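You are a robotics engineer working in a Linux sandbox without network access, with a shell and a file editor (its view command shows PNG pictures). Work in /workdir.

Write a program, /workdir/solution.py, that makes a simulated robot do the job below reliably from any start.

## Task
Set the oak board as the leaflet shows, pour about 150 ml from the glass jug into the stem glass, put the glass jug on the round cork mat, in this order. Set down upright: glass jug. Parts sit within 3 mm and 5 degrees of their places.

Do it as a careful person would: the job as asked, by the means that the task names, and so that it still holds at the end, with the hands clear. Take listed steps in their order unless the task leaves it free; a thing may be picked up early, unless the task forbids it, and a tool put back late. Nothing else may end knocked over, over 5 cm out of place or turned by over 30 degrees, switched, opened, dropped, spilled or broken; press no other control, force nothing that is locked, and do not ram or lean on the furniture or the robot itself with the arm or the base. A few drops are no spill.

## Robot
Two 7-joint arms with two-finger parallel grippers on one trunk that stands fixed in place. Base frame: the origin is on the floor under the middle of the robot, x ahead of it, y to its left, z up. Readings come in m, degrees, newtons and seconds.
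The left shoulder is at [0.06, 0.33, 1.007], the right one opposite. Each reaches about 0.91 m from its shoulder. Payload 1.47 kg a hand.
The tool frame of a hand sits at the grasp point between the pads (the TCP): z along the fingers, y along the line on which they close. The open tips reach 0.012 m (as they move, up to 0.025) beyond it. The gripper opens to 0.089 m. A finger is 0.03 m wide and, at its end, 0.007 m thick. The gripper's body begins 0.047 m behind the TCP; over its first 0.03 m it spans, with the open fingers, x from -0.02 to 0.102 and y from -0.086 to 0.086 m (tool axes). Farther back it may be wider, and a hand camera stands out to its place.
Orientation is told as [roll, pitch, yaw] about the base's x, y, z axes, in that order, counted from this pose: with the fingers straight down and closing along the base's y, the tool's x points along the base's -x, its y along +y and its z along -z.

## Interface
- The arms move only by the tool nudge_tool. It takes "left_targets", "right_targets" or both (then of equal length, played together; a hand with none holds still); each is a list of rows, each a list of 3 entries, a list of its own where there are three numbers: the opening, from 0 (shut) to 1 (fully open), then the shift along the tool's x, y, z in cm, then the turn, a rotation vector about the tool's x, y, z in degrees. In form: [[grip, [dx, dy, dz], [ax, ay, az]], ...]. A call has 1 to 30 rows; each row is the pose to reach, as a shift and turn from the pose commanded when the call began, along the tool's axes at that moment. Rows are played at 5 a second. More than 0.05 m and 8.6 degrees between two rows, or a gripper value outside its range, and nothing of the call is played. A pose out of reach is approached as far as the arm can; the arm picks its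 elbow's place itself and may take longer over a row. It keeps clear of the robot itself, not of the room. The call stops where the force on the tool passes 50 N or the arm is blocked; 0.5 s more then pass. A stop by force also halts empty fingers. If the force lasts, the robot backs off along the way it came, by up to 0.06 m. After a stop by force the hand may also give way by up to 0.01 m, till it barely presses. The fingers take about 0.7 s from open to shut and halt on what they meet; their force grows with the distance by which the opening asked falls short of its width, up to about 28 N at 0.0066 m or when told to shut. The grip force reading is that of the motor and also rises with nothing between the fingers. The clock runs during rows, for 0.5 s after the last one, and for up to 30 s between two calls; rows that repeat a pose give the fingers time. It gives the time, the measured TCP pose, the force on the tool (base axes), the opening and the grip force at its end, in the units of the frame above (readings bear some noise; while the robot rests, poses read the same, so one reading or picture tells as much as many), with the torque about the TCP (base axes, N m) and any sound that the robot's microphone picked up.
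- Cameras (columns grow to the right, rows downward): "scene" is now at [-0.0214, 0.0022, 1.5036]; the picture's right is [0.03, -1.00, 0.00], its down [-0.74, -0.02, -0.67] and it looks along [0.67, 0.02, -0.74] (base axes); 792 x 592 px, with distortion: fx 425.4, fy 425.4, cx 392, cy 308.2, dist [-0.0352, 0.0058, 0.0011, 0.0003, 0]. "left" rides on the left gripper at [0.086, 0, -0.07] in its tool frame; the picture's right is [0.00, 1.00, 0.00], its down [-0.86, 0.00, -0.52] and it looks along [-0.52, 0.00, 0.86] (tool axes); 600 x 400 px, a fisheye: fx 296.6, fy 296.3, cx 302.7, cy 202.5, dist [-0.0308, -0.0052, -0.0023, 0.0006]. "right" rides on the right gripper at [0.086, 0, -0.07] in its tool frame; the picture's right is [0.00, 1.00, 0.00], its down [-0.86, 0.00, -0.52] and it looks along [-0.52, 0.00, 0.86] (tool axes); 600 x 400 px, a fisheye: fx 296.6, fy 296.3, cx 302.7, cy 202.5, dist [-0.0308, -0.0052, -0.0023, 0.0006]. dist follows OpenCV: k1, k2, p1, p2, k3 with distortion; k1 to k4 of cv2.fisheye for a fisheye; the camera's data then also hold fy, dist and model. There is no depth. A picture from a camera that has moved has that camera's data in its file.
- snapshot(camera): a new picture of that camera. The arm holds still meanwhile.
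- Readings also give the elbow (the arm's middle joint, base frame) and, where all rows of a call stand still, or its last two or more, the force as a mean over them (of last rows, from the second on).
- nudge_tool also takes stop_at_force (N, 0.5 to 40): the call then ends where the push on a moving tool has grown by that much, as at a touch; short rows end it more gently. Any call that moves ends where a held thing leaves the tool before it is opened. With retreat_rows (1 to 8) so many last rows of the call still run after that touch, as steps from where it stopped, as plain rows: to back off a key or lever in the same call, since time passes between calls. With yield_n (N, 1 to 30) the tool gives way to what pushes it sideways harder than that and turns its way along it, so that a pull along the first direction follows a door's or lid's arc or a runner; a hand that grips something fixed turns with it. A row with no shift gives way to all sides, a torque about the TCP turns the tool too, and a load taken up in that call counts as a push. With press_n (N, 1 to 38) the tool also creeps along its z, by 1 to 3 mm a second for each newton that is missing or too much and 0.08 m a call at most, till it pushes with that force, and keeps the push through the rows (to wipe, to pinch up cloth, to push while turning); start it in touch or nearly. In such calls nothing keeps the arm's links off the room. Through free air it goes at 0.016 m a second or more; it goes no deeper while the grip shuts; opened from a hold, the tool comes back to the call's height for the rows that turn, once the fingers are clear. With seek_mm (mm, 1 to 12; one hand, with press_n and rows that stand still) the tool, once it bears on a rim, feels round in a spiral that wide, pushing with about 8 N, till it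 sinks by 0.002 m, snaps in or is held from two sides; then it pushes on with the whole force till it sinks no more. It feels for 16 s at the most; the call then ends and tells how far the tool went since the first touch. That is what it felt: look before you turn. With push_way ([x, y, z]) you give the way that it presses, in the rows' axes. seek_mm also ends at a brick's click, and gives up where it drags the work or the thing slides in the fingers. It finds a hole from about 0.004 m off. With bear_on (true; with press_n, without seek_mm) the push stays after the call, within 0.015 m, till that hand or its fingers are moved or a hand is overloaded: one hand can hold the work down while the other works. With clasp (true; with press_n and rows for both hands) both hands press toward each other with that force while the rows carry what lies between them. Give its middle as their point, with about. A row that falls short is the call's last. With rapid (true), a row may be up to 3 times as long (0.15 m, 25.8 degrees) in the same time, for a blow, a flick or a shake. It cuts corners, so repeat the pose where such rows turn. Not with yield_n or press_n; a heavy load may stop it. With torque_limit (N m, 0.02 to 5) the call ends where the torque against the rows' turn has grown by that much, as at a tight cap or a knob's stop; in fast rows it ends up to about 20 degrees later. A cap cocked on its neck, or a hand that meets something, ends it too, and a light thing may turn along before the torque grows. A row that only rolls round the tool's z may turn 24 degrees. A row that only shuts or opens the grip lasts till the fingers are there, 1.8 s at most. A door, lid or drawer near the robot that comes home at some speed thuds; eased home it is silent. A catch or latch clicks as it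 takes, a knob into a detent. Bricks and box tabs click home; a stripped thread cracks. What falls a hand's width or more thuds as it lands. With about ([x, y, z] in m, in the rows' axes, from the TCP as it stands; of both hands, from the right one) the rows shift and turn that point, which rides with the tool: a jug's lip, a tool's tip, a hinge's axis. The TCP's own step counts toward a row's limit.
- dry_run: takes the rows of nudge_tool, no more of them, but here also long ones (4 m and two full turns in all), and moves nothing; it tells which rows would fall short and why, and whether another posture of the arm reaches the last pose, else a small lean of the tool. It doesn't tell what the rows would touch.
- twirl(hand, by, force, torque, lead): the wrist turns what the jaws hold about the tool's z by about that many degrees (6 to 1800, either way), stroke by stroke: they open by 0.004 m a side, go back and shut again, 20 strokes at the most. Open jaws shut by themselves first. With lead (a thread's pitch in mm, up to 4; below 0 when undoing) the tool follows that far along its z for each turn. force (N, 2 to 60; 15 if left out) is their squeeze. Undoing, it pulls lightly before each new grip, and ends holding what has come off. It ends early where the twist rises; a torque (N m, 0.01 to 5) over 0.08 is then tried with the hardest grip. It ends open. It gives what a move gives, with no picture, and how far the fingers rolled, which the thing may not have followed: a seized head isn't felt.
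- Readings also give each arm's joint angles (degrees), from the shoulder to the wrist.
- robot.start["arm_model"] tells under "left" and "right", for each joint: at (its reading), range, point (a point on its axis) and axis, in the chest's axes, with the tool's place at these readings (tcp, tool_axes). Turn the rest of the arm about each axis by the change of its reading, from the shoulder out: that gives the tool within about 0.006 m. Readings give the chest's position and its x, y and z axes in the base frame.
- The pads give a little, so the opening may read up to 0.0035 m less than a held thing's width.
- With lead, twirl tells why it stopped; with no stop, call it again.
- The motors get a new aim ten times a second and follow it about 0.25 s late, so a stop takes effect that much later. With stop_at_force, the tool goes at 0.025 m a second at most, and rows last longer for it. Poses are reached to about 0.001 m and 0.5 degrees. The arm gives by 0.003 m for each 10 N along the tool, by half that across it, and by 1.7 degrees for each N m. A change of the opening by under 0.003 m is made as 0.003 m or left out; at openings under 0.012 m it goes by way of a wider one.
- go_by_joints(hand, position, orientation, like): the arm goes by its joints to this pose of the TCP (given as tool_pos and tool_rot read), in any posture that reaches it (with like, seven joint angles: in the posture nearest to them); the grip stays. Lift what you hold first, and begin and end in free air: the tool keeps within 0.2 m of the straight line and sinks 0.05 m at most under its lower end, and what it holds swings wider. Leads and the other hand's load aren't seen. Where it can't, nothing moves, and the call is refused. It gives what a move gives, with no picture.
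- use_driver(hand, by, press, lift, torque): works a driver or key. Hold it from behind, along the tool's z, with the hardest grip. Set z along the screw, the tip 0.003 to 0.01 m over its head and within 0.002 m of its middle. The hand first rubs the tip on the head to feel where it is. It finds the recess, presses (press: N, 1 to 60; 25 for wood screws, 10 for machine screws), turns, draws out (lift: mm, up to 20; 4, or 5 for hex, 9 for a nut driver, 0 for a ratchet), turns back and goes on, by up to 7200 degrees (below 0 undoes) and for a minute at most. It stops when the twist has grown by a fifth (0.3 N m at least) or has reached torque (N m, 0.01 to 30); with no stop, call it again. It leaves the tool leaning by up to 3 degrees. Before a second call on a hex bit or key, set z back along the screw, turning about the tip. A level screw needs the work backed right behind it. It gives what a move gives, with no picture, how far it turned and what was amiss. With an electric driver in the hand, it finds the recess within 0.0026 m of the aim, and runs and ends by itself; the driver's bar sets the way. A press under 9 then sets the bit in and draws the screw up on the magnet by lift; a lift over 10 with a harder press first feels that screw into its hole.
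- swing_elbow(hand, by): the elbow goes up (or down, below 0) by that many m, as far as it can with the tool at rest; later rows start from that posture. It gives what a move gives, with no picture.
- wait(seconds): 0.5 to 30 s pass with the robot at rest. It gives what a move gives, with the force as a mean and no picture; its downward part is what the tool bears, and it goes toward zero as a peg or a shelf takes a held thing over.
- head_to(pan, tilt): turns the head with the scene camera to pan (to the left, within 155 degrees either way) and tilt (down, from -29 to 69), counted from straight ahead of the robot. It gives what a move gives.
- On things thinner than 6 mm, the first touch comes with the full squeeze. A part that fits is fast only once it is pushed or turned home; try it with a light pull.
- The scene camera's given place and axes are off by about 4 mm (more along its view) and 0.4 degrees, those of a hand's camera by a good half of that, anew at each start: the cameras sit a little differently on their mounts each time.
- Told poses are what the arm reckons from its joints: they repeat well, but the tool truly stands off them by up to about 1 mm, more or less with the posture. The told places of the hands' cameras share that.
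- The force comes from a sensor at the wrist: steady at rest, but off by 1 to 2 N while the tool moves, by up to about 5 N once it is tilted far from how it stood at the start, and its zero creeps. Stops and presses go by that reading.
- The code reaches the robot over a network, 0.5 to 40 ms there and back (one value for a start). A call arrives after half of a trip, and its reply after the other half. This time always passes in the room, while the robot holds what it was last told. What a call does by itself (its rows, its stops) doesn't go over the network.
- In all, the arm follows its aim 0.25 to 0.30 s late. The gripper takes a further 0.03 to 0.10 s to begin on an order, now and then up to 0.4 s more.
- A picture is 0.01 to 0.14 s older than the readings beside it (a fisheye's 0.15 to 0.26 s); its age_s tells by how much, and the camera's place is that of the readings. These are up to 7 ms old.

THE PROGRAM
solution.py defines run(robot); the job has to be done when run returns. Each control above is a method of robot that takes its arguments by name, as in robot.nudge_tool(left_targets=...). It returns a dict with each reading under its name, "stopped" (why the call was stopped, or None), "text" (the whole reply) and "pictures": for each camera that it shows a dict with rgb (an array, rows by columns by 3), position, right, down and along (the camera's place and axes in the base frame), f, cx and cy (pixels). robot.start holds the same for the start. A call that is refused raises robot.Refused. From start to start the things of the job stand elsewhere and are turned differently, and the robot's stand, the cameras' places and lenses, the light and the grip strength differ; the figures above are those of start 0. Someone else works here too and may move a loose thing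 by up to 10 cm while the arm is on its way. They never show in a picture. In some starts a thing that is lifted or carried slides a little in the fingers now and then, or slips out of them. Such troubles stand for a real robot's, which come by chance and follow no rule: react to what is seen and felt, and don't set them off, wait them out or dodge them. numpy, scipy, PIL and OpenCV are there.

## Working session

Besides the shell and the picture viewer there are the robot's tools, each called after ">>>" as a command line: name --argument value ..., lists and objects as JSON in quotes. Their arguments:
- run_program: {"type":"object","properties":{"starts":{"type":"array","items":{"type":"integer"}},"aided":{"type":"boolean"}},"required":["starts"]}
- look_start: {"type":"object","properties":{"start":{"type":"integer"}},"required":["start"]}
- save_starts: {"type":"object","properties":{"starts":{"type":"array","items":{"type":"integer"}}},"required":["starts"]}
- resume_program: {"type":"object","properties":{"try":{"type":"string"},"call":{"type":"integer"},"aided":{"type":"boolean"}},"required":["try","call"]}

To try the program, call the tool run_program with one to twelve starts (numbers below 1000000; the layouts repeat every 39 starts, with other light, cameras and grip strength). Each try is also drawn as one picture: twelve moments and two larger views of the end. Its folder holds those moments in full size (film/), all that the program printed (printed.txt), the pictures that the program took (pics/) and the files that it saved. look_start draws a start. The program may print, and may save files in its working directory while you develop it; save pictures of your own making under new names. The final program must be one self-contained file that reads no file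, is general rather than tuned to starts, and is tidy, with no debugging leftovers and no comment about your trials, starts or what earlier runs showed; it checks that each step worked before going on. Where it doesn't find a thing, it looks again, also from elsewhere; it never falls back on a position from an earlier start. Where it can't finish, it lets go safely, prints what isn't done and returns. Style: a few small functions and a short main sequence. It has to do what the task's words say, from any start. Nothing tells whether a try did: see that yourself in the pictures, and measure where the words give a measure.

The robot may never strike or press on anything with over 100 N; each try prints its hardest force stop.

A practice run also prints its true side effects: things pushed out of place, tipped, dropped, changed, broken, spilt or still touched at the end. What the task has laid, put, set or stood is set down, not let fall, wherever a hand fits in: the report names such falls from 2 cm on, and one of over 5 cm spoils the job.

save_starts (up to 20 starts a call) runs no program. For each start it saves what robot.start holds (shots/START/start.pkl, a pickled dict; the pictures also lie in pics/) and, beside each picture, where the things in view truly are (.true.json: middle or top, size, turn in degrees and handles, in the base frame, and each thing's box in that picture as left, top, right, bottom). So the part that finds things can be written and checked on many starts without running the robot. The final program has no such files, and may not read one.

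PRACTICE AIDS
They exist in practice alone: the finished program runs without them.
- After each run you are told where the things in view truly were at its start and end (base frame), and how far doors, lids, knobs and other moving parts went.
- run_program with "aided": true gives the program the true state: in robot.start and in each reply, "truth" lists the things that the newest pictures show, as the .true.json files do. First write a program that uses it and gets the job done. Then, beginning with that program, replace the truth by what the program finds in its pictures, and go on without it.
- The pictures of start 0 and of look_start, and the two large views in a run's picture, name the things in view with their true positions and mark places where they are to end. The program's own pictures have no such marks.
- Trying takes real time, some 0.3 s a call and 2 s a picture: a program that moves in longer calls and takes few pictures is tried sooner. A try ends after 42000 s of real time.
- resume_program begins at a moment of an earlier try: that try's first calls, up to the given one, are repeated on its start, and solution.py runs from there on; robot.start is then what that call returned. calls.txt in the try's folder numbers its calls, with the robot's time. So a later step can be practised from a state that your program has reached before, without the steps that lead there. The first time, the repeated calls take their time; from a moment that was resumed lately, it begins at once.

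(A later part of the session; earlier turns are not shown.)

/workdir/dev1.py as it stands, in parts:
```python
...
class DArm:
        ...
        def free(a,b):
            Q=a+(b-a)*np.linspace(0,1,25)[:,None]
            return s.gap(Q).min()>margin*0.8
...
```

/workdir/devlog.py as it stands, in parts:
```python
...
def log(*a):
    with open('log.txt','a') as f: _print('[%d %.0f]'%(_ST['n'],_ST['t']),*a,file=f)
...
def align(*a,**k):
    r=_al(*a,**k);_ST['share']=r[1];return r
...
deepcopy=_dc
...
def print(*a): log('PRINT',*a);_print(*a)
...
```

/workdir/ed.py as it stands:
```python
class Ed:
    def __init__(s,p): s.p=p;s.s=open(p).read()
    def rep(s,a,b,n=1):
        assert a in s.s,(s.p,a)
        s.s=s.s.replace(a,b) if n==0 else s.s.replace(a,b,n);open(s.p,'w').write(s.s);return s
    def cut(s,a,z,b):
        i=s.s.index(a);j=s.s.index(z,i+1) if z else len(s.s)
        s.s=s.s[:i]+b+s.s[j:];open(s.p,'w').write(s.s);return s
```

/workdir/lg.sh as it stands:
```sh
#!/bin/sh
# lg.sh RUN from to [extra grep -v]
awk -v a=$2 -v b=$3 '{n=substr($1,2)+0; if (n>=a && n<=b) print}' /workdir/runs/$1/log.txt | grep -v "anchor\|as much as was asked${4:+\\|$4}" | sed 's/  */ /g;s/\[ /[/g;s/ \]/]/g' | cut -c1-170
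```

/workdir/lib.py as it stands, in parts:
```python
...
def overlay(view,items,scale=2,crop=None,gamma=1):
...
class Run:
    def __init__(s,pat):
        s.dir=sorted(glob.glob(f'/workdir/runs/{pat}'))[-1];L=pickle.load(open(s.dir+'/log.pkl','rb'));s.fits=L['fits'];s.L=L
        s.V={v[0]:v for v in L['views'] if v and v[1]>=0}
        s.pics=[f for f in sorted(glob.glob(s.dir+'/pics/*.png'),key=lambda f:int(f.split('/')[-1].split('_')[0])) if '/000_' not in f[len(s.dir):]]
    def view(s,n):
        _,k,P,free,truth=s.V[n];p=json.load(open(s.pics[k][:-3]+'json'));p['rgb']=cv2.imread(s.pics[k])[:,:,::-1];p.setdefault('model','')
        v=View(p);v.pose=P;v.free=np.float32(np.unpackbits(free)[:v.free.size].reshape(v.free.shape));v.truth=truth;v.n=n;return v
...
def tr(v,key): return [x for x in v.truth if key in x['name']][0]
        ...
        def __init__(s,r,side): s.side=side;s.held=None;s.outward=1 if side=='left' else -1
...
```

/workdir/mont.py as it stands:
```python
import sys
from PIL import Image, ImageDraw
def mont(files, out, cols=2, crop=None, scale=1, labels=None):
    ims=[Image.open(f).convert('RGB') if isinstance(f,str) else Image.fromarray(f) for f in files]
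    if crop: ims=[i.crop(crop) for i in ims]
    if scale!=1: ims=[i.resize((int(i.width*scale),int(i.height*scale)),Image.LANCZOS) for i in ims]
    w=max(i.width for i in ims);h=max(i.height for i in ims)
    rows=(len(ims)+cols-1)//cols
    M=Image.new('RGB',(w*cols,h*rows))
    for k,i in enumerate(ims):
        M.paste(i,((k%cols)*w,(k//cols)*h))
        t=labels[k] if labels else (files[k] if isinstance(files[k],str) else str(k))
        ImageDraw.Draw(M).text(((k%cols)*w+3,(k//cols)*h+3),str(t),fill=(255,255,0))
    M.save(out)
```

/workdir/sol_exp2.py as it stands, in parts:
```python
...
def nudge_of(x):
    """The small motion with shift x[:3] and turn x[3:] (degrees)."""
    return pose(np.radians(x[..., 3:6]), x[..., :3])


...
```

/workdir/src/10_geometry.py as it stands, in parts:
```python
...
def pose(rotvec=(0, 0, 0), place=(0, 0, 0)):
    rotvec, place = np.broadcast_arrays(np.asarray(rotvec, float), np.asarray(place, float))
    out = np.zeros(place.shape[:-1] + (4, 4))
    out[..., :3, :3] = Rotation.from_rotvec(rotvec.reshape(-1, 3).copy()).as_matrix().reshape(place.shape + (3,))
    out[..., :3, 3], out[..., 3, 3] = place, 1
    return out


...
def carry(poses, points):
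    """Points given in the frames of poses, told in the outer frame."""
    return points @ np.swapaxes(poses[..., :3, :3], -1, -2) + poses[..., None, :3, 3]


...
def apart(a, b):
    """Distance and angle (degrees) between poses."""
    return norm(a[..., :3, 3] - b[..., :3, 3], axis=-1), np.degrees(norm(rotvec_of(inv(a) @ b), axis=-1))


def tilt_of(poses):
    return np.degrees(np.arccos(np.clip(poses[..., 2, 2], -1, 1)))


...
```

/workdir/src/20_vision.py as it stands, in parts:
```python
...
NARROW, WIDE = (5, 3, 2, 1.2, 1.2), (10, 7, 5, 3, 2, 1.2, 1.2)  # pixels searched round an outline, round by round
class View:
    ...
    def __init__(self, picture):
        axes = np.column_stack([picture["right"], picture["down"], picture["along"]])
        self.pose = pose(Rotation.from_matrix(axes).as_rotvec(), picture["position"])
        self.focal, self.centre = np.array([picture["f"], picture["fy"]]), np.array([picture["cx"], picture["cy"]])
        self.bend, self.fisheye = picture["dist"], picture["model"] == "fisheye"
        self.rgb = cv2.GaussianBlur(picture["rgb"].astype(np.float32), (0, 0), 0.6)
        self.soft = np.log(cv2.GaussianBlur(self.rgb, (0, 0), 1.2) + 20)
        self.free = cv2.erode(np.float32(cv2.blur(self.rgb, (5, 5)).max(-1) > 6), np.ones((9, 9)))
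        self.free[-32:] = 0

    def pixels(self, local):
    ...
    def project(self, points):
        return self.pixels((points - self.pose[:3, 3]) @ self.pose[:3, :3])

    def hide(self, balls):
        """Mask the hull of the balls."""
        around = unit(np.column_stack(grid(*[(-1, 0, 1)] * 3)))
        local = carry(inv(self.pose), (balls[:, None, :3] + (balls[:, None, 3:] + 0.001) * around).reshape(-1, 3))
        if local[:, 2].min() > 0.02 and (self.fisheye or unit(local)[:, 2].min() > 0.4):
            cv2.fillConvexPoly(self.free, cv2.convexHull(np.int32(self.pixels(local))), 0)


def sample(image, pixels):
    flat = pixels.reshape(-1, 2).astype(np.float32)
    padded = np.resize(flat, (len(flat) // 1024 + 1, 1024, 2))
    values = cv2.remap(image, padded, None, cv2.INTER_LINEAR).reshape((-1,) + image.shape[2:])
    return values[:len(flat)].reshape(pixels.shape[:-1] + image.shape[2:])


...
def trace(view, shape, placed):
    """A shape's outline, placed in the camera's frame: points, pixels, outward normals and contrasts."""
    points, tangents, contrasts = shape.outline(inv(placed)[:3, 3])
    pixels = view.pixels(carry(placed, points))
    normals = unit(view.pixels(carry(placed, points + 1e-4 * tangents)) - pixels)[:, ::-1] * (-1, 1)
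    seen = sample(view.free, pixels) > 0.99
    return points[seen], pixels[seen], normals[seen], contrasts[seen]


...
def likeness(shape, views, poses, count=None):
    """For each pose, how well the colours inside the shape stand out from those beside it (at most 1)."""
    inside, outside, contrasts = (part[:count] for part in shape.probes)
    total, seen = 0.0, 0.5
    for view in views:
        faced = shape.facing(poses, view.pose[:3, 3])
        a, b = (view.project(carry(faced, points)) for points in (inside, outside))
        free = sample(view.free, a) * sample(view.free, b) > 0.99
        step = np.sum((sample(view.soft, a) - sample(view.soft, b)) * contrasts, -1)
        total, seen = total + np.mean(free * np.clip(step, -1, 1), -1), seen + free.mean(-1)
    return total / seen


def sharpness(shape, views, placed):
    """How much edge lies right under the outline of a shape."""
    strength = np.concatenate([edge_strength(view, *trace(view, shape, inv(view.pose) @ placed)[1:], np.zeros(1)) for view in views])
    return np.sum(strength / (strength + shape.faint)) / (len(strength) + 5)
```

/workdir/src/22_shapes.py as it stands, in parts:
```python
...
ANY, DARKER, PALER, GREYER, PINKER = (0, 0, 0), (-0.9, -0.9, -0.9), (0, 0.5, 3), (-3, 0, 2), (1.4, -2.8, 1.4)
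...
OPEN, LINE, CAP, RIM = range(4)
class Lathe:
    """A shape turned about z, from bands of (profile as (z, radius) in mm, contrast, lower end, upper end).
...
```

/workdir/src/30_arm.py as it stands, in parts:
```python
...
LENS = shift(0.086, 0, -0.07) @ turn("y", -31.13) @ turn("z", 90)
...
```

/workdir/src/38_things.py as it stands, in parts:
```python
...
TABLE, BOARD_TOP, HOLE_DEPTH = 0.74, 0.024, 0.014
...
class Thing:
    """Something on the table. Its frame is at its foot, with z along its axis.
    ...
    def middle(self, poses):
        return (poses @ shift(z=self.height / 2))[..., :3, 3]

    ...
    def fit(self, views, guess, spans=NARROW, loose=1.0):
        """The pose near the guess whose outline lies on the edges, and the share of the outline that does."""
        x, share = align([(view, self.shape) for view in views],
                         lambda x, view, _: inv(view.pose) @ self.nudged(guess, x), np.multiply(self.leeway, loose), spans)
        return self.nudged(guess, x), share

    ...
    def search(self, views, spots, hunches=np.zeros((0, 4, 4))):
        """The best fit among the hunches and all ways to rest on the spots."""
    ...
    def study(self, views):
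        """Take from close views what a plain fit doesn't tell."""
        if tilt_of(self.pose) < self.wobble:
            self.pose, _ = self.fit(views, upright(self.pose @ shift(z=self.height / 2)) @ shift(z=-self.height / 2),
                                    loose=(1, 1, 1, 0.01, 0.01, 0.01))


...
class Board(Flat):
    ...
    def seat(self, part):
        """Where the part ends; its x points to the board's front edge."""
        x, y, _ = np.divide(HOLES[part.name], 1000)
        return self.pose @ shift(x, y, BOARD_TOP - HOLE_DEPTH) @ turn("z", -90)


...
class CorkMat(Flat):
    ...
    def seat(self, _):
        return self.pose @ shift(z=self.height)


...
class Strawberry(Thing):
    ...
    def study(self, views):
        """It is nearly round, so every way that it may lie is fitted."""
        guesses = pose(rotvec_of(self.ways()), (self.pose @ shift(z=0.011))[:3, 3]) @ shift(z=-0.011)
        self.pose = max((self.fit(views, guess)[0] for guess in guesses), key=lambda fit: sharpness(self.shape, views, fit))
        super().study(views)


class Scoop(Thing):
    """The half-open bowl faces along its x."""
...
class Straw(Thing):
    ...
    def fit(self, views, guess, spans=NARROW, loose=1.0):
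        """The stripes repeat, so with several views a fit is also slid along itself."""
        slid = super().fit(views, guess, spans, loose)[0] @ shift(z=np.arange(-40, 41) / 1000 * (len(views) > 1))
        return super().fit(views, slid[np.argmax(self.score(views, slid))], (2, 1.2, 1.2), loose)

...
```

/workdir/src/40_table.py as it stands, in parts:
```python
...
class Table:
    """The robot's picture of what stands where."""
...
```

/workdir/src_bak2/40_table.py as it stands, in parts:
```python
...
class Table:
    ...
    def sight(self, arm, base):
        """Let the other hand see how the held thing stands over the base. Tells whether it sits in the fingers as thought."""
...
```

View /workdir/v/a.png

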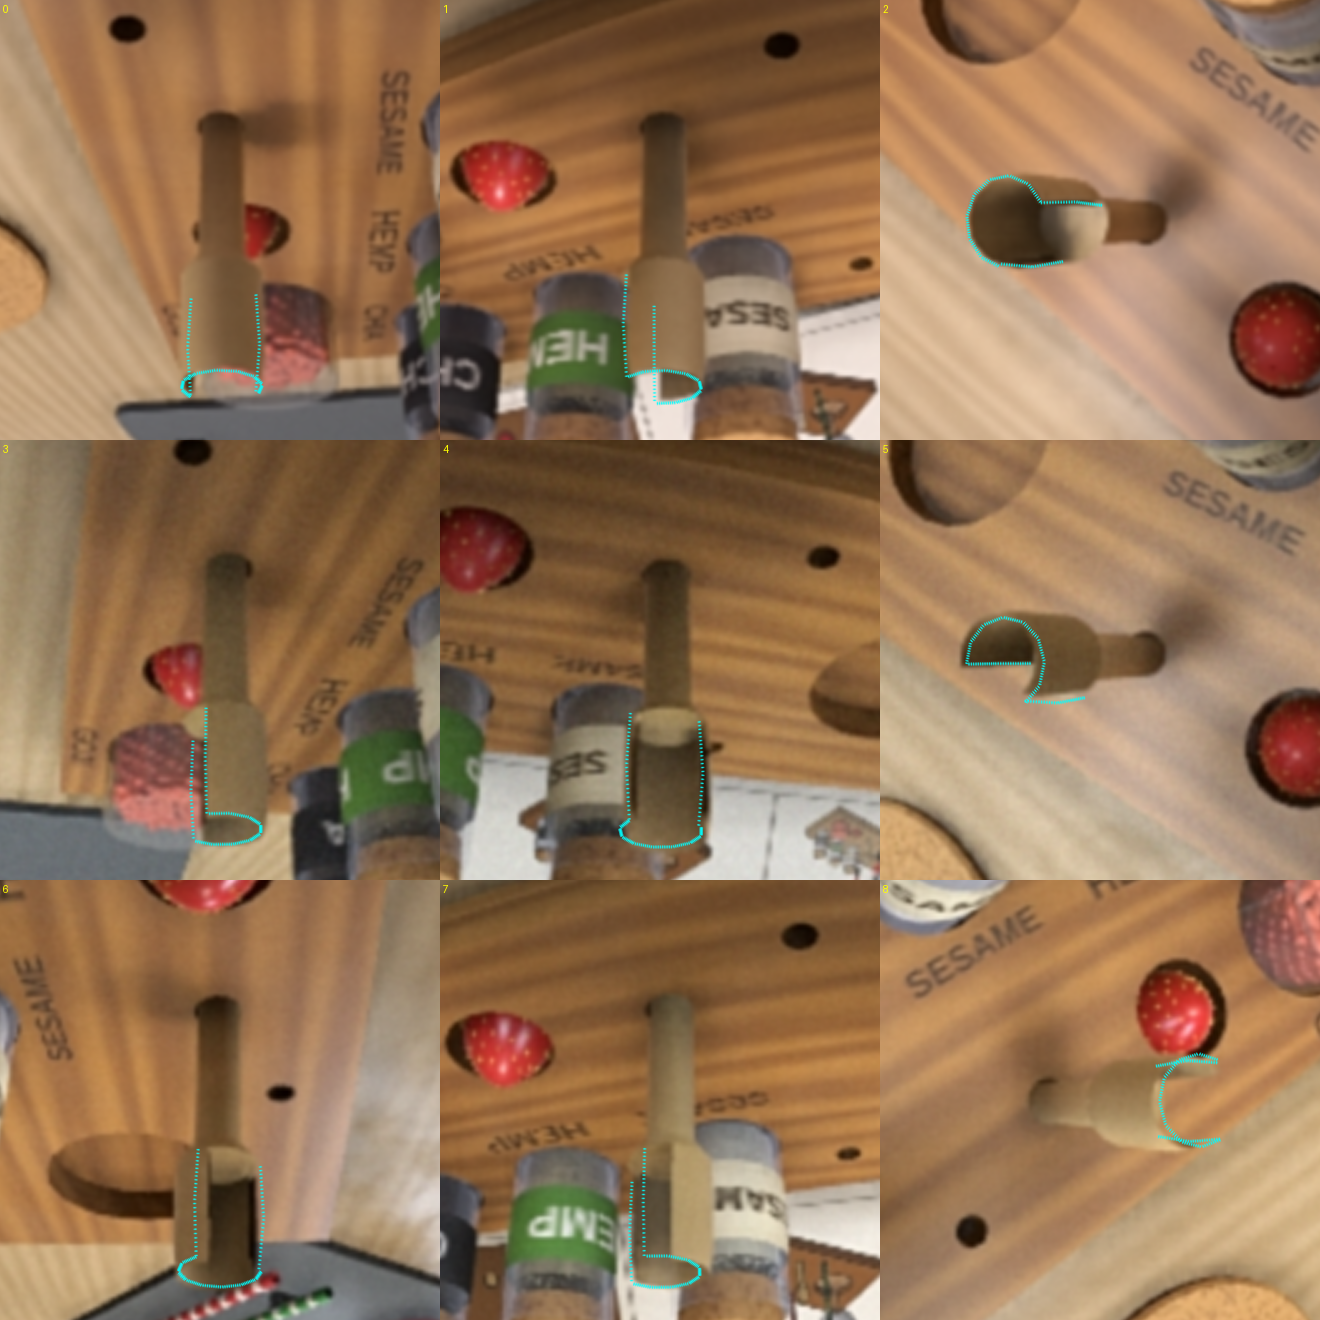

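```bash
cd /workdir && cp -r src src_bak3
python3 - <<'E'
from ed import Ed
e=Ed('src/20_vision.py')
e.rep('''        self.free[-32:] = 0
''','''        self.free[-32:], self.hole = 0, None
''')
e.rep('''    def hide(self, balls):''','''    def shows(self, points):
        """Whether points are in free sight; with a hole (middle of its rim, radius), those under it only through it."""
        seen = sample(self.free, self.project(points)) > 0.99
        if self.hole:
            (middle, radius), sight = self.hole, self.pose[:3, 3] - points
            depth = middle[2] - points[..., 2]
            crossing = points + sight * (depth / sight[..., 2])[..., None]
            seen &= (depth < 0) | (norm(crossing - middle, axis=-1) < radius - 0.001)
        return seen

    def hide(self, balls):''')
e.rep("seen = sample(view.free, pixels) > 0.99\n    return points[seen]","seen = view.shows(carry(view.pose @ placed, points))\n    return points[seen]")
E
cat > q.py <<'E'
from lib import *
import re
anyshape=Lathe([(Scoop.profile+[(79,10.2),(92,9)],ANY,CAP,OPEN)]) if 0 else None
sc=Scoop('scoop');sh=deepcopy(sc.shape);L=Lathe([(Scoop.profile+[(79,10.2),(92,9)],PALER,CAP,OPEN)]);L.sides[:,3:]=0;L.rings[:,8:]=0
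for s in (0,1,2,3,5,8,10,15,16,22,31,32):
    R=Run(f'024_start{s}');b=Board('board')
    b.pose=[f for f in R.fits if f[1]=='board'][-1][2]
    for name in ('strawberry','scoop'):
        th=Scoop(name);seat=b.seat(th)
        F=[f for f in R.fits if f[1]==name and len(f[3])==3 and apart(f[2],seat)[0]<.02][:1]
        for k,nm,P,vs in F:
            V=[R.view(v[0]) for v in vs]
            for v,w in zip(V,vs): v.pose=w[1];v.hole=(b.seat(sc)[:3,3]+(0,0,HOLE_DEPTH),.0065)
            out=[]
            for fa in (.08,.12,.2):
                L.faint=fa;sc.shape=L;Q,share=sc.fit(V,b.seat(sc),WIDE);out.append('%.2f'%share)
            sc.pose=Q;Thing.study(sc,V);sc.study(V)
            t=tr(V[-1],'scoop') if name=='scoop' else None
            print(s,name,k,out,np.round(1000*(Q[:3,3]-b.seat(sc)[:3,3]),1),'%.1f'%tilt_of(Q),t and (t['tilt'],round((np.degrees(np.arctan2(sc.pose[1,0],sc.pose[0,0]))+90-t['yaw']+180)%360-180,1)))
E
python3 q.py
```

```text
0 strawberry 298 ['0.24', '0.21', '0.18'] [-1.   0.4  2.4] 4.4 None
0 scoop 429 ['0.71', '0.62', '0.53'] [-0.   0.6 -0.6] 0.9 (0, np.float64(1.3))
1 strawberry 317 ['0.20', '0.18', '0.13'] [ 0.1  1.1 -1.9] 2.7 None
1 scoop 403 ['0.74', '0.68', '0.55'] [ 0.7  0.7 -0.2] 0.6 (0, np.float64(-1.8))
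2 strawberry 294 ['0.23', '0.16', '0.12'] [-0.2  0.1  5.2] 0.7 None
3 strawberry 360 ['0.21', '0.14', '0.11'] [ 0.  -0.2 -0.8] 1.0 None
5 strawberry 300 ['0.24', '0.19', '0.16'] [-0.6  0.5  3.3] 3.1 None
8 strawberry 344 ['0.24', '0.17', '0.16'] [-0.4 -0.4  1.3] 1.8 None
10 strawberry 364 ['0.28', '0.25', '0.16'] [ 0.2 -0.6  2.8] 3.0 None
10 scoop 414 ['0.61', '0.53', '0.45'] [-0.3  0.2  0.7] 0.6 (0, np.float64(-1.1))
15 strawberry 330 ['0.22', '0.18', '0.13'] [-0.1  0.1  2.4] 1.5 None
15 scoop 437 ['0.64', '0.56', '0.44'] [-0.7  0.4 -0. ] 0.5 (0, np.float64(-0.8))
16 strawberry 363 ['0.24', '0.21', '0.16'] [-0.6  0.2  0.1] 3.2 None
22 strawberry 309 ['0.21', '0.18', '0.13'] [-0.6 -0.2  0.7] 1.6 None
22 scoop 450 ['0.68', '0.61', '0.51'] [-0.3  0.8  0.1] 0.2 (0, np.float64(-0.3))
31 strawberry 348 ['0.17', '0.13', '0.11'] [-1.2  0.3  0.1] 5.8 None
32 strawberry 300 ['0.22', '0.16', '0.12'] [ 0.1  0.6 -0.6] 1.5 None
```

```bash
cd /workdir && cat > st.py <<'E'
import re,glob,sys,numpy as np,collections
D=collections.defaultdict(list)
for f in sum([glob.glob(f'runs/{p}_*/log.txt') for p in sys.argv[1:]],[]):
    for l in open(f):
        m=re.search(r'(follow|find) (.*) (True|False) score (\S+) share (\S+) err \[(.*?)\]',l)
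        if m:
            e=np.linalg.norm([float(x) for x in m[6].split()])
            D[m[1],m[2],e<(12 if 'mat' in m[2] else 6)].append((float(m[4]),float(m[5])))
for k in sorted(D):
    a=np.array(D[k]);s=a.sum(1);o=np.argsort(s if k[2] else -s)[:4]
    print(k[0],k[1],'TRUE' if k[2] else 'false',len(a),' '.join('%.2f+%.2f'%tuple(x) for x in a[o]))
E
python3 st.py 021 022 023 024
```

```text
find board false 16 0.46+0.79 0.46+0.78 0.46+0.77 0.44+0.79
find board TRUE 10 0.44+0.70 0.44+0.70 0.45+0.71 0.44+0.72
find chia jar TRUE 25 0.59+0.45 0.61+0.53 0.70+0.54 0.73+0.51
find cork mat TRUE 36 0.66+0.50 0.70+0.53 0.70+0.56 0.69+0.58
find glass TRUE 24 0.45+0.47 0.44+0.49 0.46+0.50 0.53+0.48
find goji dish TRUE 25 0.62+0.54 0.75+0.52 0.84+0.47 0.78+0.54
find green straw TRUE 24 0.61+0.37 0.61+0.38 0.62+0.38 0.63+0.37
find hemp jar TRUE 24 0.60+0.35 0.61+0.36 0.60+0.37 0.62+0.36
find jug false 24 0.71+0.75 0.69+0.68 0.69+0.68 0.69+0.65
find leaflet false 2 0.71+0.80 0.69+0.80
find left mat false 4 0.79+0.57 0.78+0.57 0.80+0.52 0.79+0.48
find left mat TRUE 20 0.76+0.40 0.76+0.42 0.76+0.43 0.76+0.44
find red straw TRUE 24 0.69+0.47 0.68+0.52 0.69+0.52 0.69+0.52
find right mat false 1 0.71+0.50
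find right mat TRUE 23 0.65+0.36 0.69+0.42 0.76+0.38 0.77+0.40
find scoop false 22 0.52+0.49 0.54+0.44 0.50+0.47 0.44+0.51
find scoop TRUE 27 -0.27+0.24 -0.27+0.28 -0.30+0.32 0.75+0.62
find sesame jar TRUE 25 0.47+0.39 0.50+0.43 0.56+0.37 0.52+0.44
find strawberry false 3 0.52+0.60 0.51+0.61 0.53+0.59
find strawberry TRUE 24 0.48+0.55 0.47+0.57 0.49+0.57 0.47+0.60
follow chia jar false 1 -0.00+0.07
follow chia jar TRUE 46 -0.00+0.70 0.00+0.72 -0.00+0.74 -0.00+0.75
follow glass TRUE 11 0.17+0.54 0.42+0.53 0.35+0.61 0.44+0.58
follow goji dish false 1 -0.14+0.09
follow goji dish TRUE 42 0.11+0.45 0.17+0.42 0.18+0.51 0.27+0.43
follow hemp jar TRUE 68 0.00+0.42 0.00+0.42 0.00+0.42 0.00+0.43
follow jug false 9 0.53+0.76 0.53+0.74 0.55+0.69 0.56+0.62
follow scoop false 41 0.59+0.62 0.48+0.33 0.35+0.39 0.32+0.42
follow scoop TRUE 39 -0.46+0.16 -0.53+0.25 -0.33+0.23 -0.35+0.28
follow sesame jar false 1 0.00+0.12
follow sesame jar TRUE 61 0.00+0.52 0.28+0.36 0.28+0.39 0.33+0.36
follow strawberry false 18 0.52+0.41 0.43+0.32 0.42+0.30 0.35+0.35
follow strawberry TRUE 75 0.33+0.26 0.29+0.31 0.37+0.23 0.32+0.28
```

```bash
cd /workdir && python3 - <<'E'
from ed import Ed
e=Ed('src/20_vision.py')
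e.rep('''        a, b = (view.project(carry(faced, points)) for points in (inside, outside))
        free = sample(view.free, a) * sample(view.free, b) > 0.99
''','''        a, b = (view.project(carry(faced, points)) for points in (inside, outside))
        free = sample(view.free, a) * sample(view.free, b) > 0.99
        if view.hole:
            free &= view.shows(carry(faced, inside))
''')
E
cat > q.py <<'E'
from lib import *
ims=[];lab=[]
for s in (0,1,2,3,5,8,10,15,16,22,31,32):
    R=Run(f'024_start{s}');b=Board('board')
    b.pose=[f for f in R.fits if f[1]=='board'][-1][2]
    th=Strawberry('strawberry');seat=b.seat(th)
    F=[f for f in R.fits if f[1]==th.name and len(f[3])==3 and apart(f[2],seat)[0]<.03][:2]
    for i,(k,nm,P,vs) in enumerate(F):
        V=[R.view(v[0]) for v in vs]
        for v,w in zip(V,vs): v.pose=w[1];v.hole=(seat[:3,3]+(0,0,HOLE_DEPTH),.01675)
        Q,share=th.fit(V,seat,WIDE);U,su=th.fit(V,seat,WIDE,(1,1,.1,.01,.01,.01));th.pose=Q;th.study(V)
        t=tr(V[-1],'strawb')
        print(s,k,'true',np.round(1000*(t['centre']-th.middle(seat)),1),t['tilt'],'| free %.2f %.2f'%(share,sharpness(th.shape,V,Q)),np.round(1000*(th.middle(Q)-th.middle(seat)),1),'%.0f'%tilt_of(Q),'| up %.2f %.2f'%(su,sharpness(th.shape,V,U)),np.round(1000*(th.middle(U)-th.middle(seat)),1),'| study %.0f'%tilt_of(th.pose))
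        if i==0 and s in (0,2,3,31,32,5):
            for v in V: ims.append(overlay(v,[(th.shape,U)],3.5,115));lab.append(str(s))
mont(ims,'v/a.png',6,labels=lab)
E
python3 q.py
```

```text
0 298 true [-1.   0.2  0.3] 0 | free 0.54 0.58 [-0.   0.8 -2.2] 14 | up 0.39 0.55 [-2.6  1.6  0. ] | study 15
0 311 true [-1.   0.2  0.3] 0 | free 0.51 0.55 [-1.3  0.9 -0.4] 7 | up 0.50 0.55 [-0.5  1.3 -0.5] | study 0
1 317 true [ 0.  -0.1 -1.4] 0 | free 0.58 0.60 [ 1.2  0.9 -1.3] 5 | up 0.50 0.57 [ 1.1  0.6 -0.4] | study 0
2 294 true [ 1.3 -0.6  2.5] 36 | free 0.60 0.60 [ 2.  -0.1  2.9] 34 | up 0.31 0.39 [ 1.  -3.6  0.2] | study 35
2 309 true [ 1.3 -0.6  2.5] 36 | free 0.56 0.60 [1.8 0.2 3.1] 35 | up 0.43 0.42 [ 1.2 -5.2 -0. ] | study 37
3 360 true [ 0.4 -0.4 -1.4] 0 | free 0.47 0.46 [ 0.6 -1.5 -2.4] 14 | up 0.26 0.46 [ 1.   1.4 -0.1] | study 59
3 373 true [ 0.4 -0.4 -1.4] 0 | free 0.49 0.47 [ 1.5 -1.4 -4.2] 23 | up 0.34 0.46 [ 2.2  0.6 -0.1] | study 114
5 300 true [-0.4 -1.9 -0.1] 0 | free 0.51 0.54 [ 1.3 -0.5 -0.7] 9 | up 0.41 0.52 [ 0.9 -0.2 -0.2] | study 130
5 316 true [-0.4 -1.9 -0.1] 0 | free 0.50 0.50 [ 0.9  0.3 -0.6] 12 | up 0.39 0.50 [-0.1  0.4 -0.2] | study 106
8 344 true [-2.9 -3.1 -1.2] 0 | free 0.62 0.60 [-2.8 -1.6 -0.8] 8 | up 0.57 0.58 [-3.3 -1.6 -0.1] | study 0
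8 358 true [-2.9 -3.1 -1.2] 0 | free 0.55 0.58 [-2.6 -1.5 -1. ] 9 | up 0.48 0.53 [-3.1 -0.9  0.1] | study 13
10 364 true [-0.3 -2.5 -1.4] 0 | free 0.52 0.54 [ 0.8  0.2 -0.3] 9 | up 0.44 0.55 [ 1.3 -0.2 -0.4] | study 29
15 330 true [-0.9  1.2 -0.5] 0 | free 0.61 0.57 [ 0.7  3.  -0.3] 8 | up 0.50 0.54 [-0.   2.8 -0.1] | study 13
15 344 true [-0.9  1.2 -0.5] 0 | free 0.68 0.59 [ 0.8  3.  -0.3] 8 | up 0.58 0.59 [ 0.5  2.9 -0.3] | study 0
16 363 true [ 2.1 -2.2  0.5] 0 | free 0.58 0.57 [ 1.8 -1.7 -0.5] 3 | up 0.53 0.57 [ 1.8 -1.6 -0.5] | study 0
16 379 true [ 2.1 -2.2  0.5] 0 | free 0.63 0.61 [ 1.7 -1.8 -0.7] 4 | up 0.61 0.61 [ 1.7 -1.6 -0.4] | study 0
22 309 true [ 0.1  0.6 -1.6] 0 | free 0.62 0.58 [ 0.1 -0.1 -0.7] 5 | up 0.53 0.57 [-0.3 -0.3 -0.3] | study 0
22 323 true [ 0.1  0.6 -1.6] 0 | free 0.60 0.59 [ 1.   0.4 -1.3] 4 | up 0.53 0.57 [ 0.8  0.3 -0.5] | study 0
31 348 true [-6.5  0.3  1.8] 69 | free 0.45 0.55 [-3.  -2.5  2.1] 44 | up 0.18 0.32 [-6.   1.2  0.1] | study 71
31 361 true [-6.5  0.3  1.8] 69 | free 0.35 0.44 [-4.9 -1.5  4.1] 11 | up 0.18 0.36 [ 0.9 -2.3  0.1] | study 64
32 300 true [-1.9  0.2 -0.9] 0 | free 0.33 0.46 [-2.1  0.6 -3. ] 18 | up 0.43 0.45 [ 1.4  1.3 -0. ] | study 70
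32 315 true [-1.9  0.2 -0.9] 0 | free 0.44 0.48 [-0.9  0.1 -4.1] 23 | up 0.38 0.51 [-1.8 -1.4 -0.1] | study 47
```

View /workdir/v/a.png

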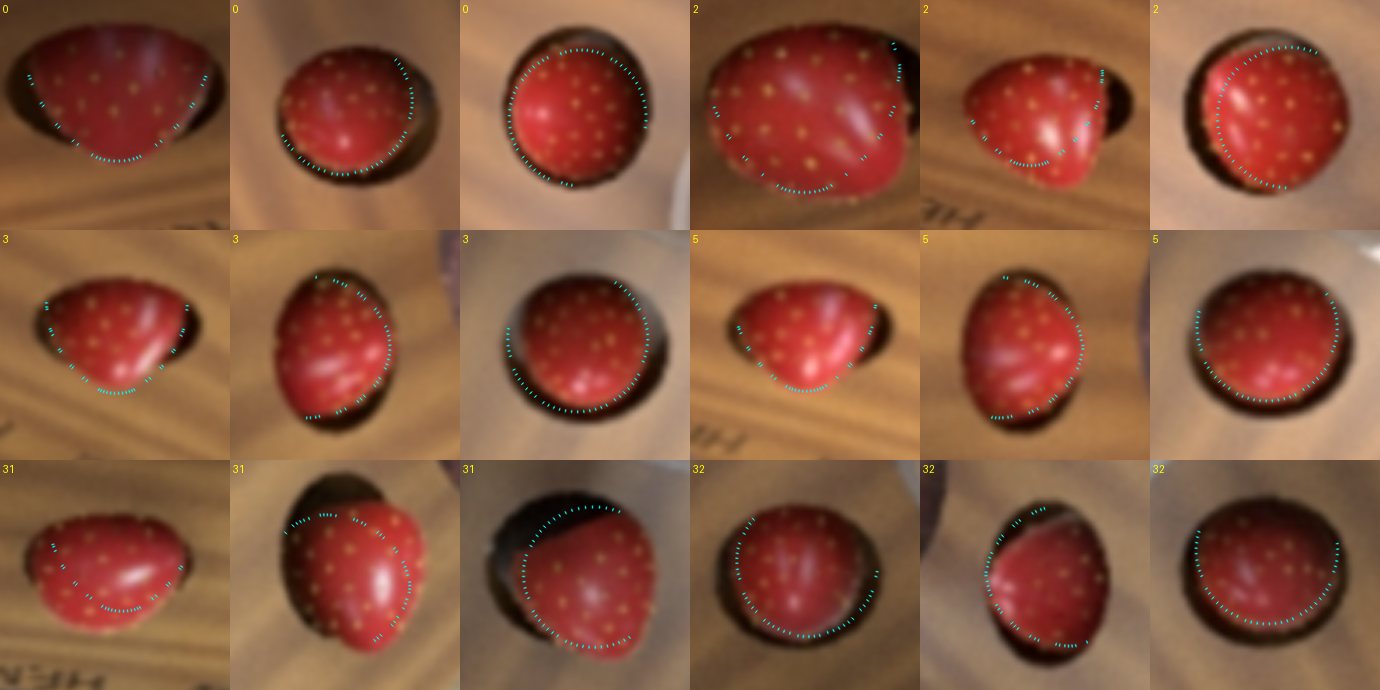

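```bash
cd /workdir && for s in 31 5 8 16 2; do echo == $s; grep -n "strawberry" runs/024_start$s/log.txt | sed -n 2p | cut -d: -f1 > /tmp/n; tail -n +$(cat /tmp/n) runs/024_start$s/log.txt | grep -v anchor | head -$([ $s = 31 ] && echo 22 || echo 8) | sed 's/  */ /g;s/\[ /[/g;s/ \]/]/g' | cut -c1-150; done
```

```text
== 31
[251 397] follow strawberry True score 0.61 share 0.47 err [-2. -2.8 3.1] tilt 40.9/126 0.0s
[251 397] plan strawberry cost 3.44 right 0.029 pitch 90 camup 0.0 z 0.031 [26. 14. -12. 110. 4. 57. -108.] 0.5s
[251 397] plan strawberry cost 3.31 right 0.029 pitch 90 camup 0.0 z 0.031 [35. 7. 4. 146. 70. -28. -24.] 0.3s
[251 397] plan strawberry cost 3.44 right 0.029 pitch 90 camup 0.0 z 0.031 [27. 19. -12. 103. 4. 58. -126.] 0.5s
[251 397] plan strawberry cost 3.47 right 0.029 pitch 90 camup 0.0 z 0.031 [-25. 24. 20. 107. 42. 63. -105.] 0.3s
[251 397] plan strawberry cost 3.69 right 0.029 pitch 90 camup 0.0 z 0.031 [9. 2. 0. 137. 86. 24. -98.] 0.3s
[251 397] plan strawberry cost 3.96 right 0.029 pitch 30 camup 0.9 z 0.027 [7. 8. 8. 124. -12. 30. 60.] 0.3s
[251 397] plan strawberry cost 4.02 right 0.029 pitch -30 camup 0.9 z 0.005 [25. 28. 6. 90. -14. 67. -60.] 0.4s
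[257 417] follow strawberry True score 0.42 share 0.70 err [-0.2 -0.3 -0.4] tilt 130.9/126 0.0s
[260 422] closed 27.9 F 0.9
[267 437] hold err [-1.6 -0. -0.3] narrow [-1.5 0.1 -0.2] sh 0.81 SLID [1.4 -0.3 0.7] tilt 44.9/39.0 w 27.9 F 1.6
[270 440] hold err [-1.1 0.3 -0.4] narrow [-1. 0.4 -0.4] sh 0.69 slid [0.9 -0.6 0.8] tilt 44.9/39.0 w 27.9 F 1.1
[272 443] steer off [0.5 0.4 -0.1] [0.17, -0.23, 0.1]
[286 463] follow strawberry True score 0.37 share 0.22 err [7.5 -13.6 6.3] tilt 73.0/0 0.1s
[286 463] plan strawberry cost 3.47 right 0.029 pitch 90 camup 0.0 z 0.031 [36. 26. -27. 95. 13. 62. -47.] 0.5s
[286 463] plan strawberry cost 3.42 left 0.029 pitch 90 camup 0.0 z 0.031 [72. 41. -26. 88. -38. 32. 69.] 0.6s
[286 463] plan strawberry cost 3.40 right 0.029 pitch 90 camup 0.0 z 0.031 [5. 6. -4. 133. 81. 30. -98.] 0.3s
[286 463] plan strawberry cost 3.26 right 0.029 pitch 90 camup 0.0 z 0.031 [-25. 24. 20. 107. 42. 63. -105.] 0.3s
[286 463] plan strawberry cost 4.27 left 0.029 pitch -15 camup 1.0 z 0.010 [36. 48. 25. 68. -50. 58. -105.] 0.5s
[294 482] follow strawberry False score 0.14 share 0.10 err [2.2 -10.3 1.9] tilt 133.5/0 0.0s
[294 482] PRINT Trouble: the strawberry is no longer where it was
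[308 502] follow strawberry True score 0.46 share 0.21 err [0.1 -5.6 -1.7] tilt 135.4/0 0.1s
== 5
[264 411] follow strawberry True score 0.52 share 0.41 err [1.7 0.4 -7.8] tilt 135.6/28 0.0s
[264 411] plan strawberry cost 3.54 right 0.029 pitch 30 camup 0.9 z 0.027 [2. 36. -9. 80. 22. 96. -128.] 0.3s
[270 426] follow strawberry True score 0.54 share 0.74 err [-0.4 -0.2 -0.7] tilt 31.3/28 0.0s
[273 431] closed 28.0 F 1.6
[280 448] hold err [-0.3 0.2 1.5] narrow [-0.5 0.1 1.5] sh 0.43 slid [0.2 -0.4 -0.3] tilt 0.4/4.0 w 28.0 F 1.6
[283 451] hold err [-0.6 -0.2 1.5] narrow [-0.7 -0.2 1.4] sh 0.49 slid [0.5 0. -0.3] tilt 0.3/4.0 w 28.0 F 1.2
[285 454] steer off [-0.1 -0.1 0.2] [0.07, 1.2, 0.19]
[300 476] follow strawberry True score 0.43 share 0.33 err [-0.9 2.2 1.5] tilt 8.3/0 0.0s
== 8
[308 477] follow strawberry True score 0.65 share 0.73 err [0.4 -0.1 -0.3] tilt 27.3/27 0.1s
[308 477] plan strawberry cost 3.29 right 0.029 pitch 90 camup 0.0 z 0.031 [4. 31. 26. 90. -35. 81. 107.] 0.3s
[315 489] follow strawberry True score 0.48 share 0.77 err [0.8 -0.3 -0.2] tilt 27.0/27 0.0s
[318 494] closed 28.0 F 1.3
[325 511] hold err [1.2 -0.3 0.6] narrow [1. -0.3 0.6] sh 0.43 slid [-0.7 -0.3 -0.3] tilt 0.1/3.0 w 28.0 F 1.6
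[328 514] hold err [1.6 -0.4 0.] narrow [1.3 -0.4 -0.] sh 0.39 slid [-1.1 -0.2 0.3] tilt 0.0/3.0 w 28.0 F 1.3
[330 518] steer off [0.5 0.5 0.1] [0.15, -0.41, -0.27]
[344 538] follow strawberry True score 0.38 share 0.40 err [-0.5 1.5 0.8] tilt 8.0/0 0.0s
== 16
[327 499] follow strawberry True score 0.59 share 0.66 err [-1. 0.5 -0.9] tilt 51.0/46 0.1s
[327 499] plan strawberry cost 3.50 right 0.029 pitch 90 camup 0.0 z 0.031 [-58. 42. 16. 82. 28. 92. -134.] 0.3s
[333 510] follow strawberry True score 0.51 share 0.76 err [-1.3 1.1 -0.9] tilt 50.9/46 0.0s
[336 515] closed 28.1 F 2.1
[343 529] hold err [0. -0.2 1.6] narrow [-0. -0.2 1.6] sh 0.37 slid [-0. -0.4 -0.2] tilt 0.3/4.0 w 28.1 F 1.3
[346 532] hold err [-0.3 -0.6 1.1] narrow [-0.7 -0.5 0.9] sh 0.21 slid [0.3 -0.1 0.3] tilt 0.4/4.0 w 28.1 F 1.8
[348 536] steer off [-0.5 0.3 -0.6] [0.12, -0.51, -0.24]
[363 558] follow strawberry True score 0.36 share 0.34 err [-0.4 0.5 -1.1] tilt 2.4/0 0.0s
== 2
[252 394] follow strawberry True score 0.72 share 0.73 err [-0.3 0.3 0.1] tilt 3.0/0 0.1s
[252 394] plan strawberry cost 3.93 left 0.029 pitch 45 camup 0.7 z 0.030 [66. 41. -26. 89. -38. 25. 79.] 1.0s
[260 409] MOVED stem glass [66. -159. -44.] since 252 tilt 80
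[260 409] follow strawberry True score 0.52 share 0.79 err [1. 1.8 0.4] tilt 0.0/0 0.0s
[265 416] closed 27.3 F 1.3
[272 431] hold err [-2.7 -2.4 -0.7] narrow [-2.8 -2.4 -0.5] sh 0.51 SLID [3.6 0.9 1.2] tilt 0.2/0.0 w 27.3 F 0.6
[275 434] hold err [-2.3 -2.6 -0.8] narrow [-2.3 -2.6 -0.6] sh 0.40 SLID [3.2 1.1 1.2] tilt 0.4/0.0 w 27.3 F 1.1
[277 438] steer off [-0.8 0.3 -0.6] [0.21, 1.61, 0.29]
```

```bash
cd /workdir && cat > holds.py <<'E'
from lib import *
import re
KEY={'glass':'stem glass','goji dish':'goji','red straw':'red paper','green straw':'green paper'}
def things():
    t=Table.__new__(Table);import lib;A=lib.Arm;lib.Arm=lambda *a:None;Table.__init__(t,None);lib.Arm=A
    return {x.name:x for x in t.loose}
TH=things()
def holds(pat):
    """yield run, thing, kind, n, view, believed pose, true centre, tilt"""
    for d in sorted(glob.glob('runs/'+pat)):
        R=Run(d.split('/')[1])
        for n,nm,P,vs in R.fits:
            kind,_,name=nm.partition(' ')
            if kind in('hold','ref'):
                v=R.view(vs[0][0]);v.pose=vs[0][1];x=[x for x in v.truth if KEY.get(name,name.split()[0]) in x['name']]
                if x: yield d[5:],TH[name],kind,n,v,P,np.array(x[0]['centre']),x[0]['tilt']
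E
cat > q.py <<'E'
from holds import *
ims=[];lab=[]
for d,th,kind,n,v,P,c,tl in holds('024_*'):
    if th.name in('strawberry','scoop') and kind=='hold':
        tool=v.pose@inv(LENS);H=inv(tool)@P
        x,sh=align([(v,th.shape)],lambda x,*_:inv(LENS)@nudge_of(x)@H,(0.002,0.0002,0.002,0.2,2,0.2),WIDE)
        e=lambda H:np.round(1000*(th.middle(H)-carry(inv(tool),c[None])[0]),1)
        if (d,th.name) not in [l[:2] for l in lab] or norm(e(nudge_of(x)@H))>2.5:
            print(d[4:],th.name[:3],n,e(H),'->',e(nudge_of(x)@H),'%.1f sh %.2f'%(x[4],sh),tl)
            ims.append(overlay(v,[(th.shape,tool@nudge_of(x)@H)],1.2,115));lab.append((d,th.name,n))
mont(ims[:18],'v/a.png',6,labels=[l[0][9:]+' %d'%l[2] for l in lab[:18]])
E
python3 q.py
```

```text
start0 str 276 [-0.4 -0.1  0.4] -> [-0.8 -0.1  1. ] -0.0 sh 0.37 0
start0 sco 366 [-0.1 -0.6 -0.3] -> [-0.  -0.6 -0.4] 0.0 sh 0.69 94
start0 sco 406 [ 1.   0.5 -0.2] -> [4.3 0.4 1.5] 1.6 sh 0.24 0
start1 str 297 [-0.4  0.2  0.2] -> [-1.1  0.2  0.5] -0.2 sh 0.52 0
start1 sco 342 [ 0.  -0.6  0.7] -> [-0.2 -0.6  0.9] -0.2 sh 0.75 94
start1 sco 381 [ 2.1 -0.5  1.4] -> [ 2.3 -0.5  1.8] 0.0 sh 0.36 0
start10 str 344 [ 0.9 -0.5  1.1] -> [-0.2 -0.5  1.9] -0.4 sh 0.51 0
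start10 sco 390 [ 0.7 -0.9  0.3] -> [ 1.7 -1.   1. ] 0.6 sh 0.21 1
start10 sco 393 [ 0.7 -0.6  0.6] -> [ 2.5 -0.7  1.7] 1.0 sh 0.24 1
start15 str 309 [-0.6 -0.3  0.2] -> [-0.9 -0.2  0.3] -0.0 sh 0.54 0
start15 sco 410 [-0.1  0.2  0.6] -> [-0.1  0.2  0.6] -0.1 sh 0.49 1
start16 str 343 [ 0.  -0.2  1.6] -> [-0.9 -0.2  2.2] -0.8 sh 0.39 4
start16 str 346 [-0.3 -0.6  1.1] -> [-1.7 -0.5  2.1] -0.9 sh 0.31 4
start16 sco 458 [18.9  0.1 22.7] -> [18.9  0.1 23.2] 0.2 sh 0.22 89
start16 sco 461 [18.7 -0.4 23. ] -> [18.2 -0.3 22.8] -0.1 sh 0.22 90
start16 sco 493 [-20.1   0.6   9.3] -> [-20.1   0.6   9.4] 0.3 sh 0.10 85
start16 sco 496 [-19.9  -0.    9.6] -> [-20.7  -0.    9.6] -0.9 sh 0.09 85
start2 str 272 [-2.7 -2.4 -0.7] -> [-3.6 -2.4  0.3] -0.2 sh 0.57 0
start2 str 275 [-2.2 -2.6 -0.8] -> [-3.  -2.6  0. ] -0.2 sh 0.45 0
start22 str 286 [ 0.2  0.1 -0.2] -> [ 0.   0.2 -0.3] 0.0 sh 0.56 0
start22 sco 388 [-0.1  0.2 -0.5] -> [-0.2  0.2 -0.4] -0.1 sh 0.76 94
start3 str 340 [-0.6 -0.4  0.5] -> [-0.7 -0.4 -0.1] 0.1 sh 0.38 0
start31 str 267 [-1.6 -0.  -0.3] -> [-1.5  0.  -0.2] 0.3 sh 0.81 39
start31 str 326 [-3.4 -0.  -3.4] -> [-3.6 -0.  -3.4] -0.0 sh 0.17 61
start31 str 329 [-4.3  0.2 -3.3] -> [-4.6  0.2 -3.4] -0.1 sh 0.14 61
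start32 str 280 [ 0.  -0.2  0.4] -> [-1.2 -0.2  1.2] -0.8 sh 0.32 0
start5 str 280 [-0.3  0.2  1.5] -> [-1.1  0.2  2.1] -0.1 sh 0.45 4
start8 str 325 [ 1.2 -0.3  0.6] -> [ 0.5 -0.3  1. ] -0.2 sh 0.51 3
```

View /workdir/v/a.png

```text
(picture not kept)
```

```bash
cd /workdir; ./lg.sh 024_start16 385 520 "plan " | head -40; grep -n "anchor" runs/024_start2/log.txt | awk '{n=substr($1,index($1,"[")+1)+0; if(n>=270&&n<=296)print}' | sed 's/  */ /g'; python3 show.py 024_start2 x1.5 265:ref 272:hold 275:hold
```

```text
[393 655] follow strawberry True score 0.43 share 0.32 err [-3.2 0.7 -5.7] tilt 132.9/0 0.0s
[393 655] not seated strawberry [-4.7 -6.5 17.4] [-65.9 118.2 25.2] err [-2.1 2.2 -0.5] tilt 0.0/0
[393 655] PRINT Trouble: no way to take the strawberry
[407 702] follow strawberry True score 0.42 share 0.30 err [-2.8 -0.1 -7.8] tilt 130.7/0 0.1s
[407 702] SEATS strawberry [-2.1 1.1 -0.8] [-0. 0.1 -172.1] err [-2.1 2.2 -0.5] tilt 0.0/0
[417 715] follow scoop True score 0.78 share 0.81 err [-0.8 0.1 -0.9] tilt 94.2/94 0.1s
[423 724] follow scoop True score 0.56 share 0.84 err [-1.2 0.4 -0.9] tilt 94.2/94 0.0s
[427 732] nudge_tool {} stopped in row 7 (right hand): the held thing left the tool; the commanded pose is now the measured one | 
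[427 732] PRINT Trouble: the right hand fell 11 mm and 0 degrees short (stopped in row 7 (right hand): the held thing left the tool; the commanded pose is now the measure
[431 738] MOVED wooden seed scoop [2. -38. -1.] since 423 tilt 94
[442 754] follow scoop True score 0.44 share 0.28 err [-2.2 28.8 2.] tilt 99.6/94 0.1s
[448 764] follow scoop True score 0.31 share 0.39 err [-3.1 28.4 2.] tilt 99.6/94 0.0s
[451 769] closed 11.9 F 27.9
[458 782] hold [-0. -0. 0.] [0. 0. 0.] err [18.9 0.2 22.7] narrow [18.9 0.2 22.8] sh 0.19 slid [-1. 0.2 0.7] tilt 94.8/89.0 w 11.9 F 28.0
[461 785] hold [-0. -0. 0.] [0. 0. 0.] err [18.7 -0.3 23.] narrow [18.7 -0.2 23.1] sh 0.22 slid [-0.9 0.7 0.3] tilt 95.0/90.0 w 11.9 F 27.2
[463 791] steer off [-0.2 -0.1 0.1] [0.5, -0.22, -0.46]
[477 811] follow scoop True score 0.48 share 0.33 err [-11.9 18.7 -1.3] tilt 96.9/86 0.1s
[483 821] follow scoop True score 0.32 share 0.42 err [-11.3 17.9 -1.3] tilt 96.9/86 0.0s
[486 826] closed 11.9 F 27.7
[493 838] hold [-0. -0. 0.] [0. 0. -0.] err [-20.1 0.6 9.3] narrow [-20.2 0.6 9.2] sh 0.13 slid [0.7 -0.4 0.2] tilt 95.1/85.0 w 11.9 F 28.0
[496 842] hold [-0. -0. 0.] [0. 0. -0.] err [-19.9 0. 9.6] narrow [-20.1 0.1 9.4] sh 0.12 slid [0.5 0.2 -0.1] tilt 94.7/85.0 w 11.9 F 28.1
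[498 847] steer off [0.2 -0.1 -0.6] [0.34, -0.37, -0.19]
[511 867] follow scoop True score 0.59 share 0.62 err [-8.5 2.5 -1.] tilt 86.7/86 0.1s
[511 867] PRINT Trouble: no way to take the scoop
97:[272 431] anchor [-2.8 -0.5 -1.8] [-0. 0. 0.5] 0.46
99:[275 434] anchor [ 3.4 -0.6 -1.2] [-0. -0. 0.6] 0.39
101:[294 464] anchor [ 0.8 -1.1 -1.1] [-0.1 0. -0.1] 0.61
102:[294 464] anchor [ 1. -0.7 -1.3] [-0. -0. 0.] 0.54
103:[294 464] anchor [ 0.4 -0.9 -0.6] [-0. 0. 0.1] 0.57
```

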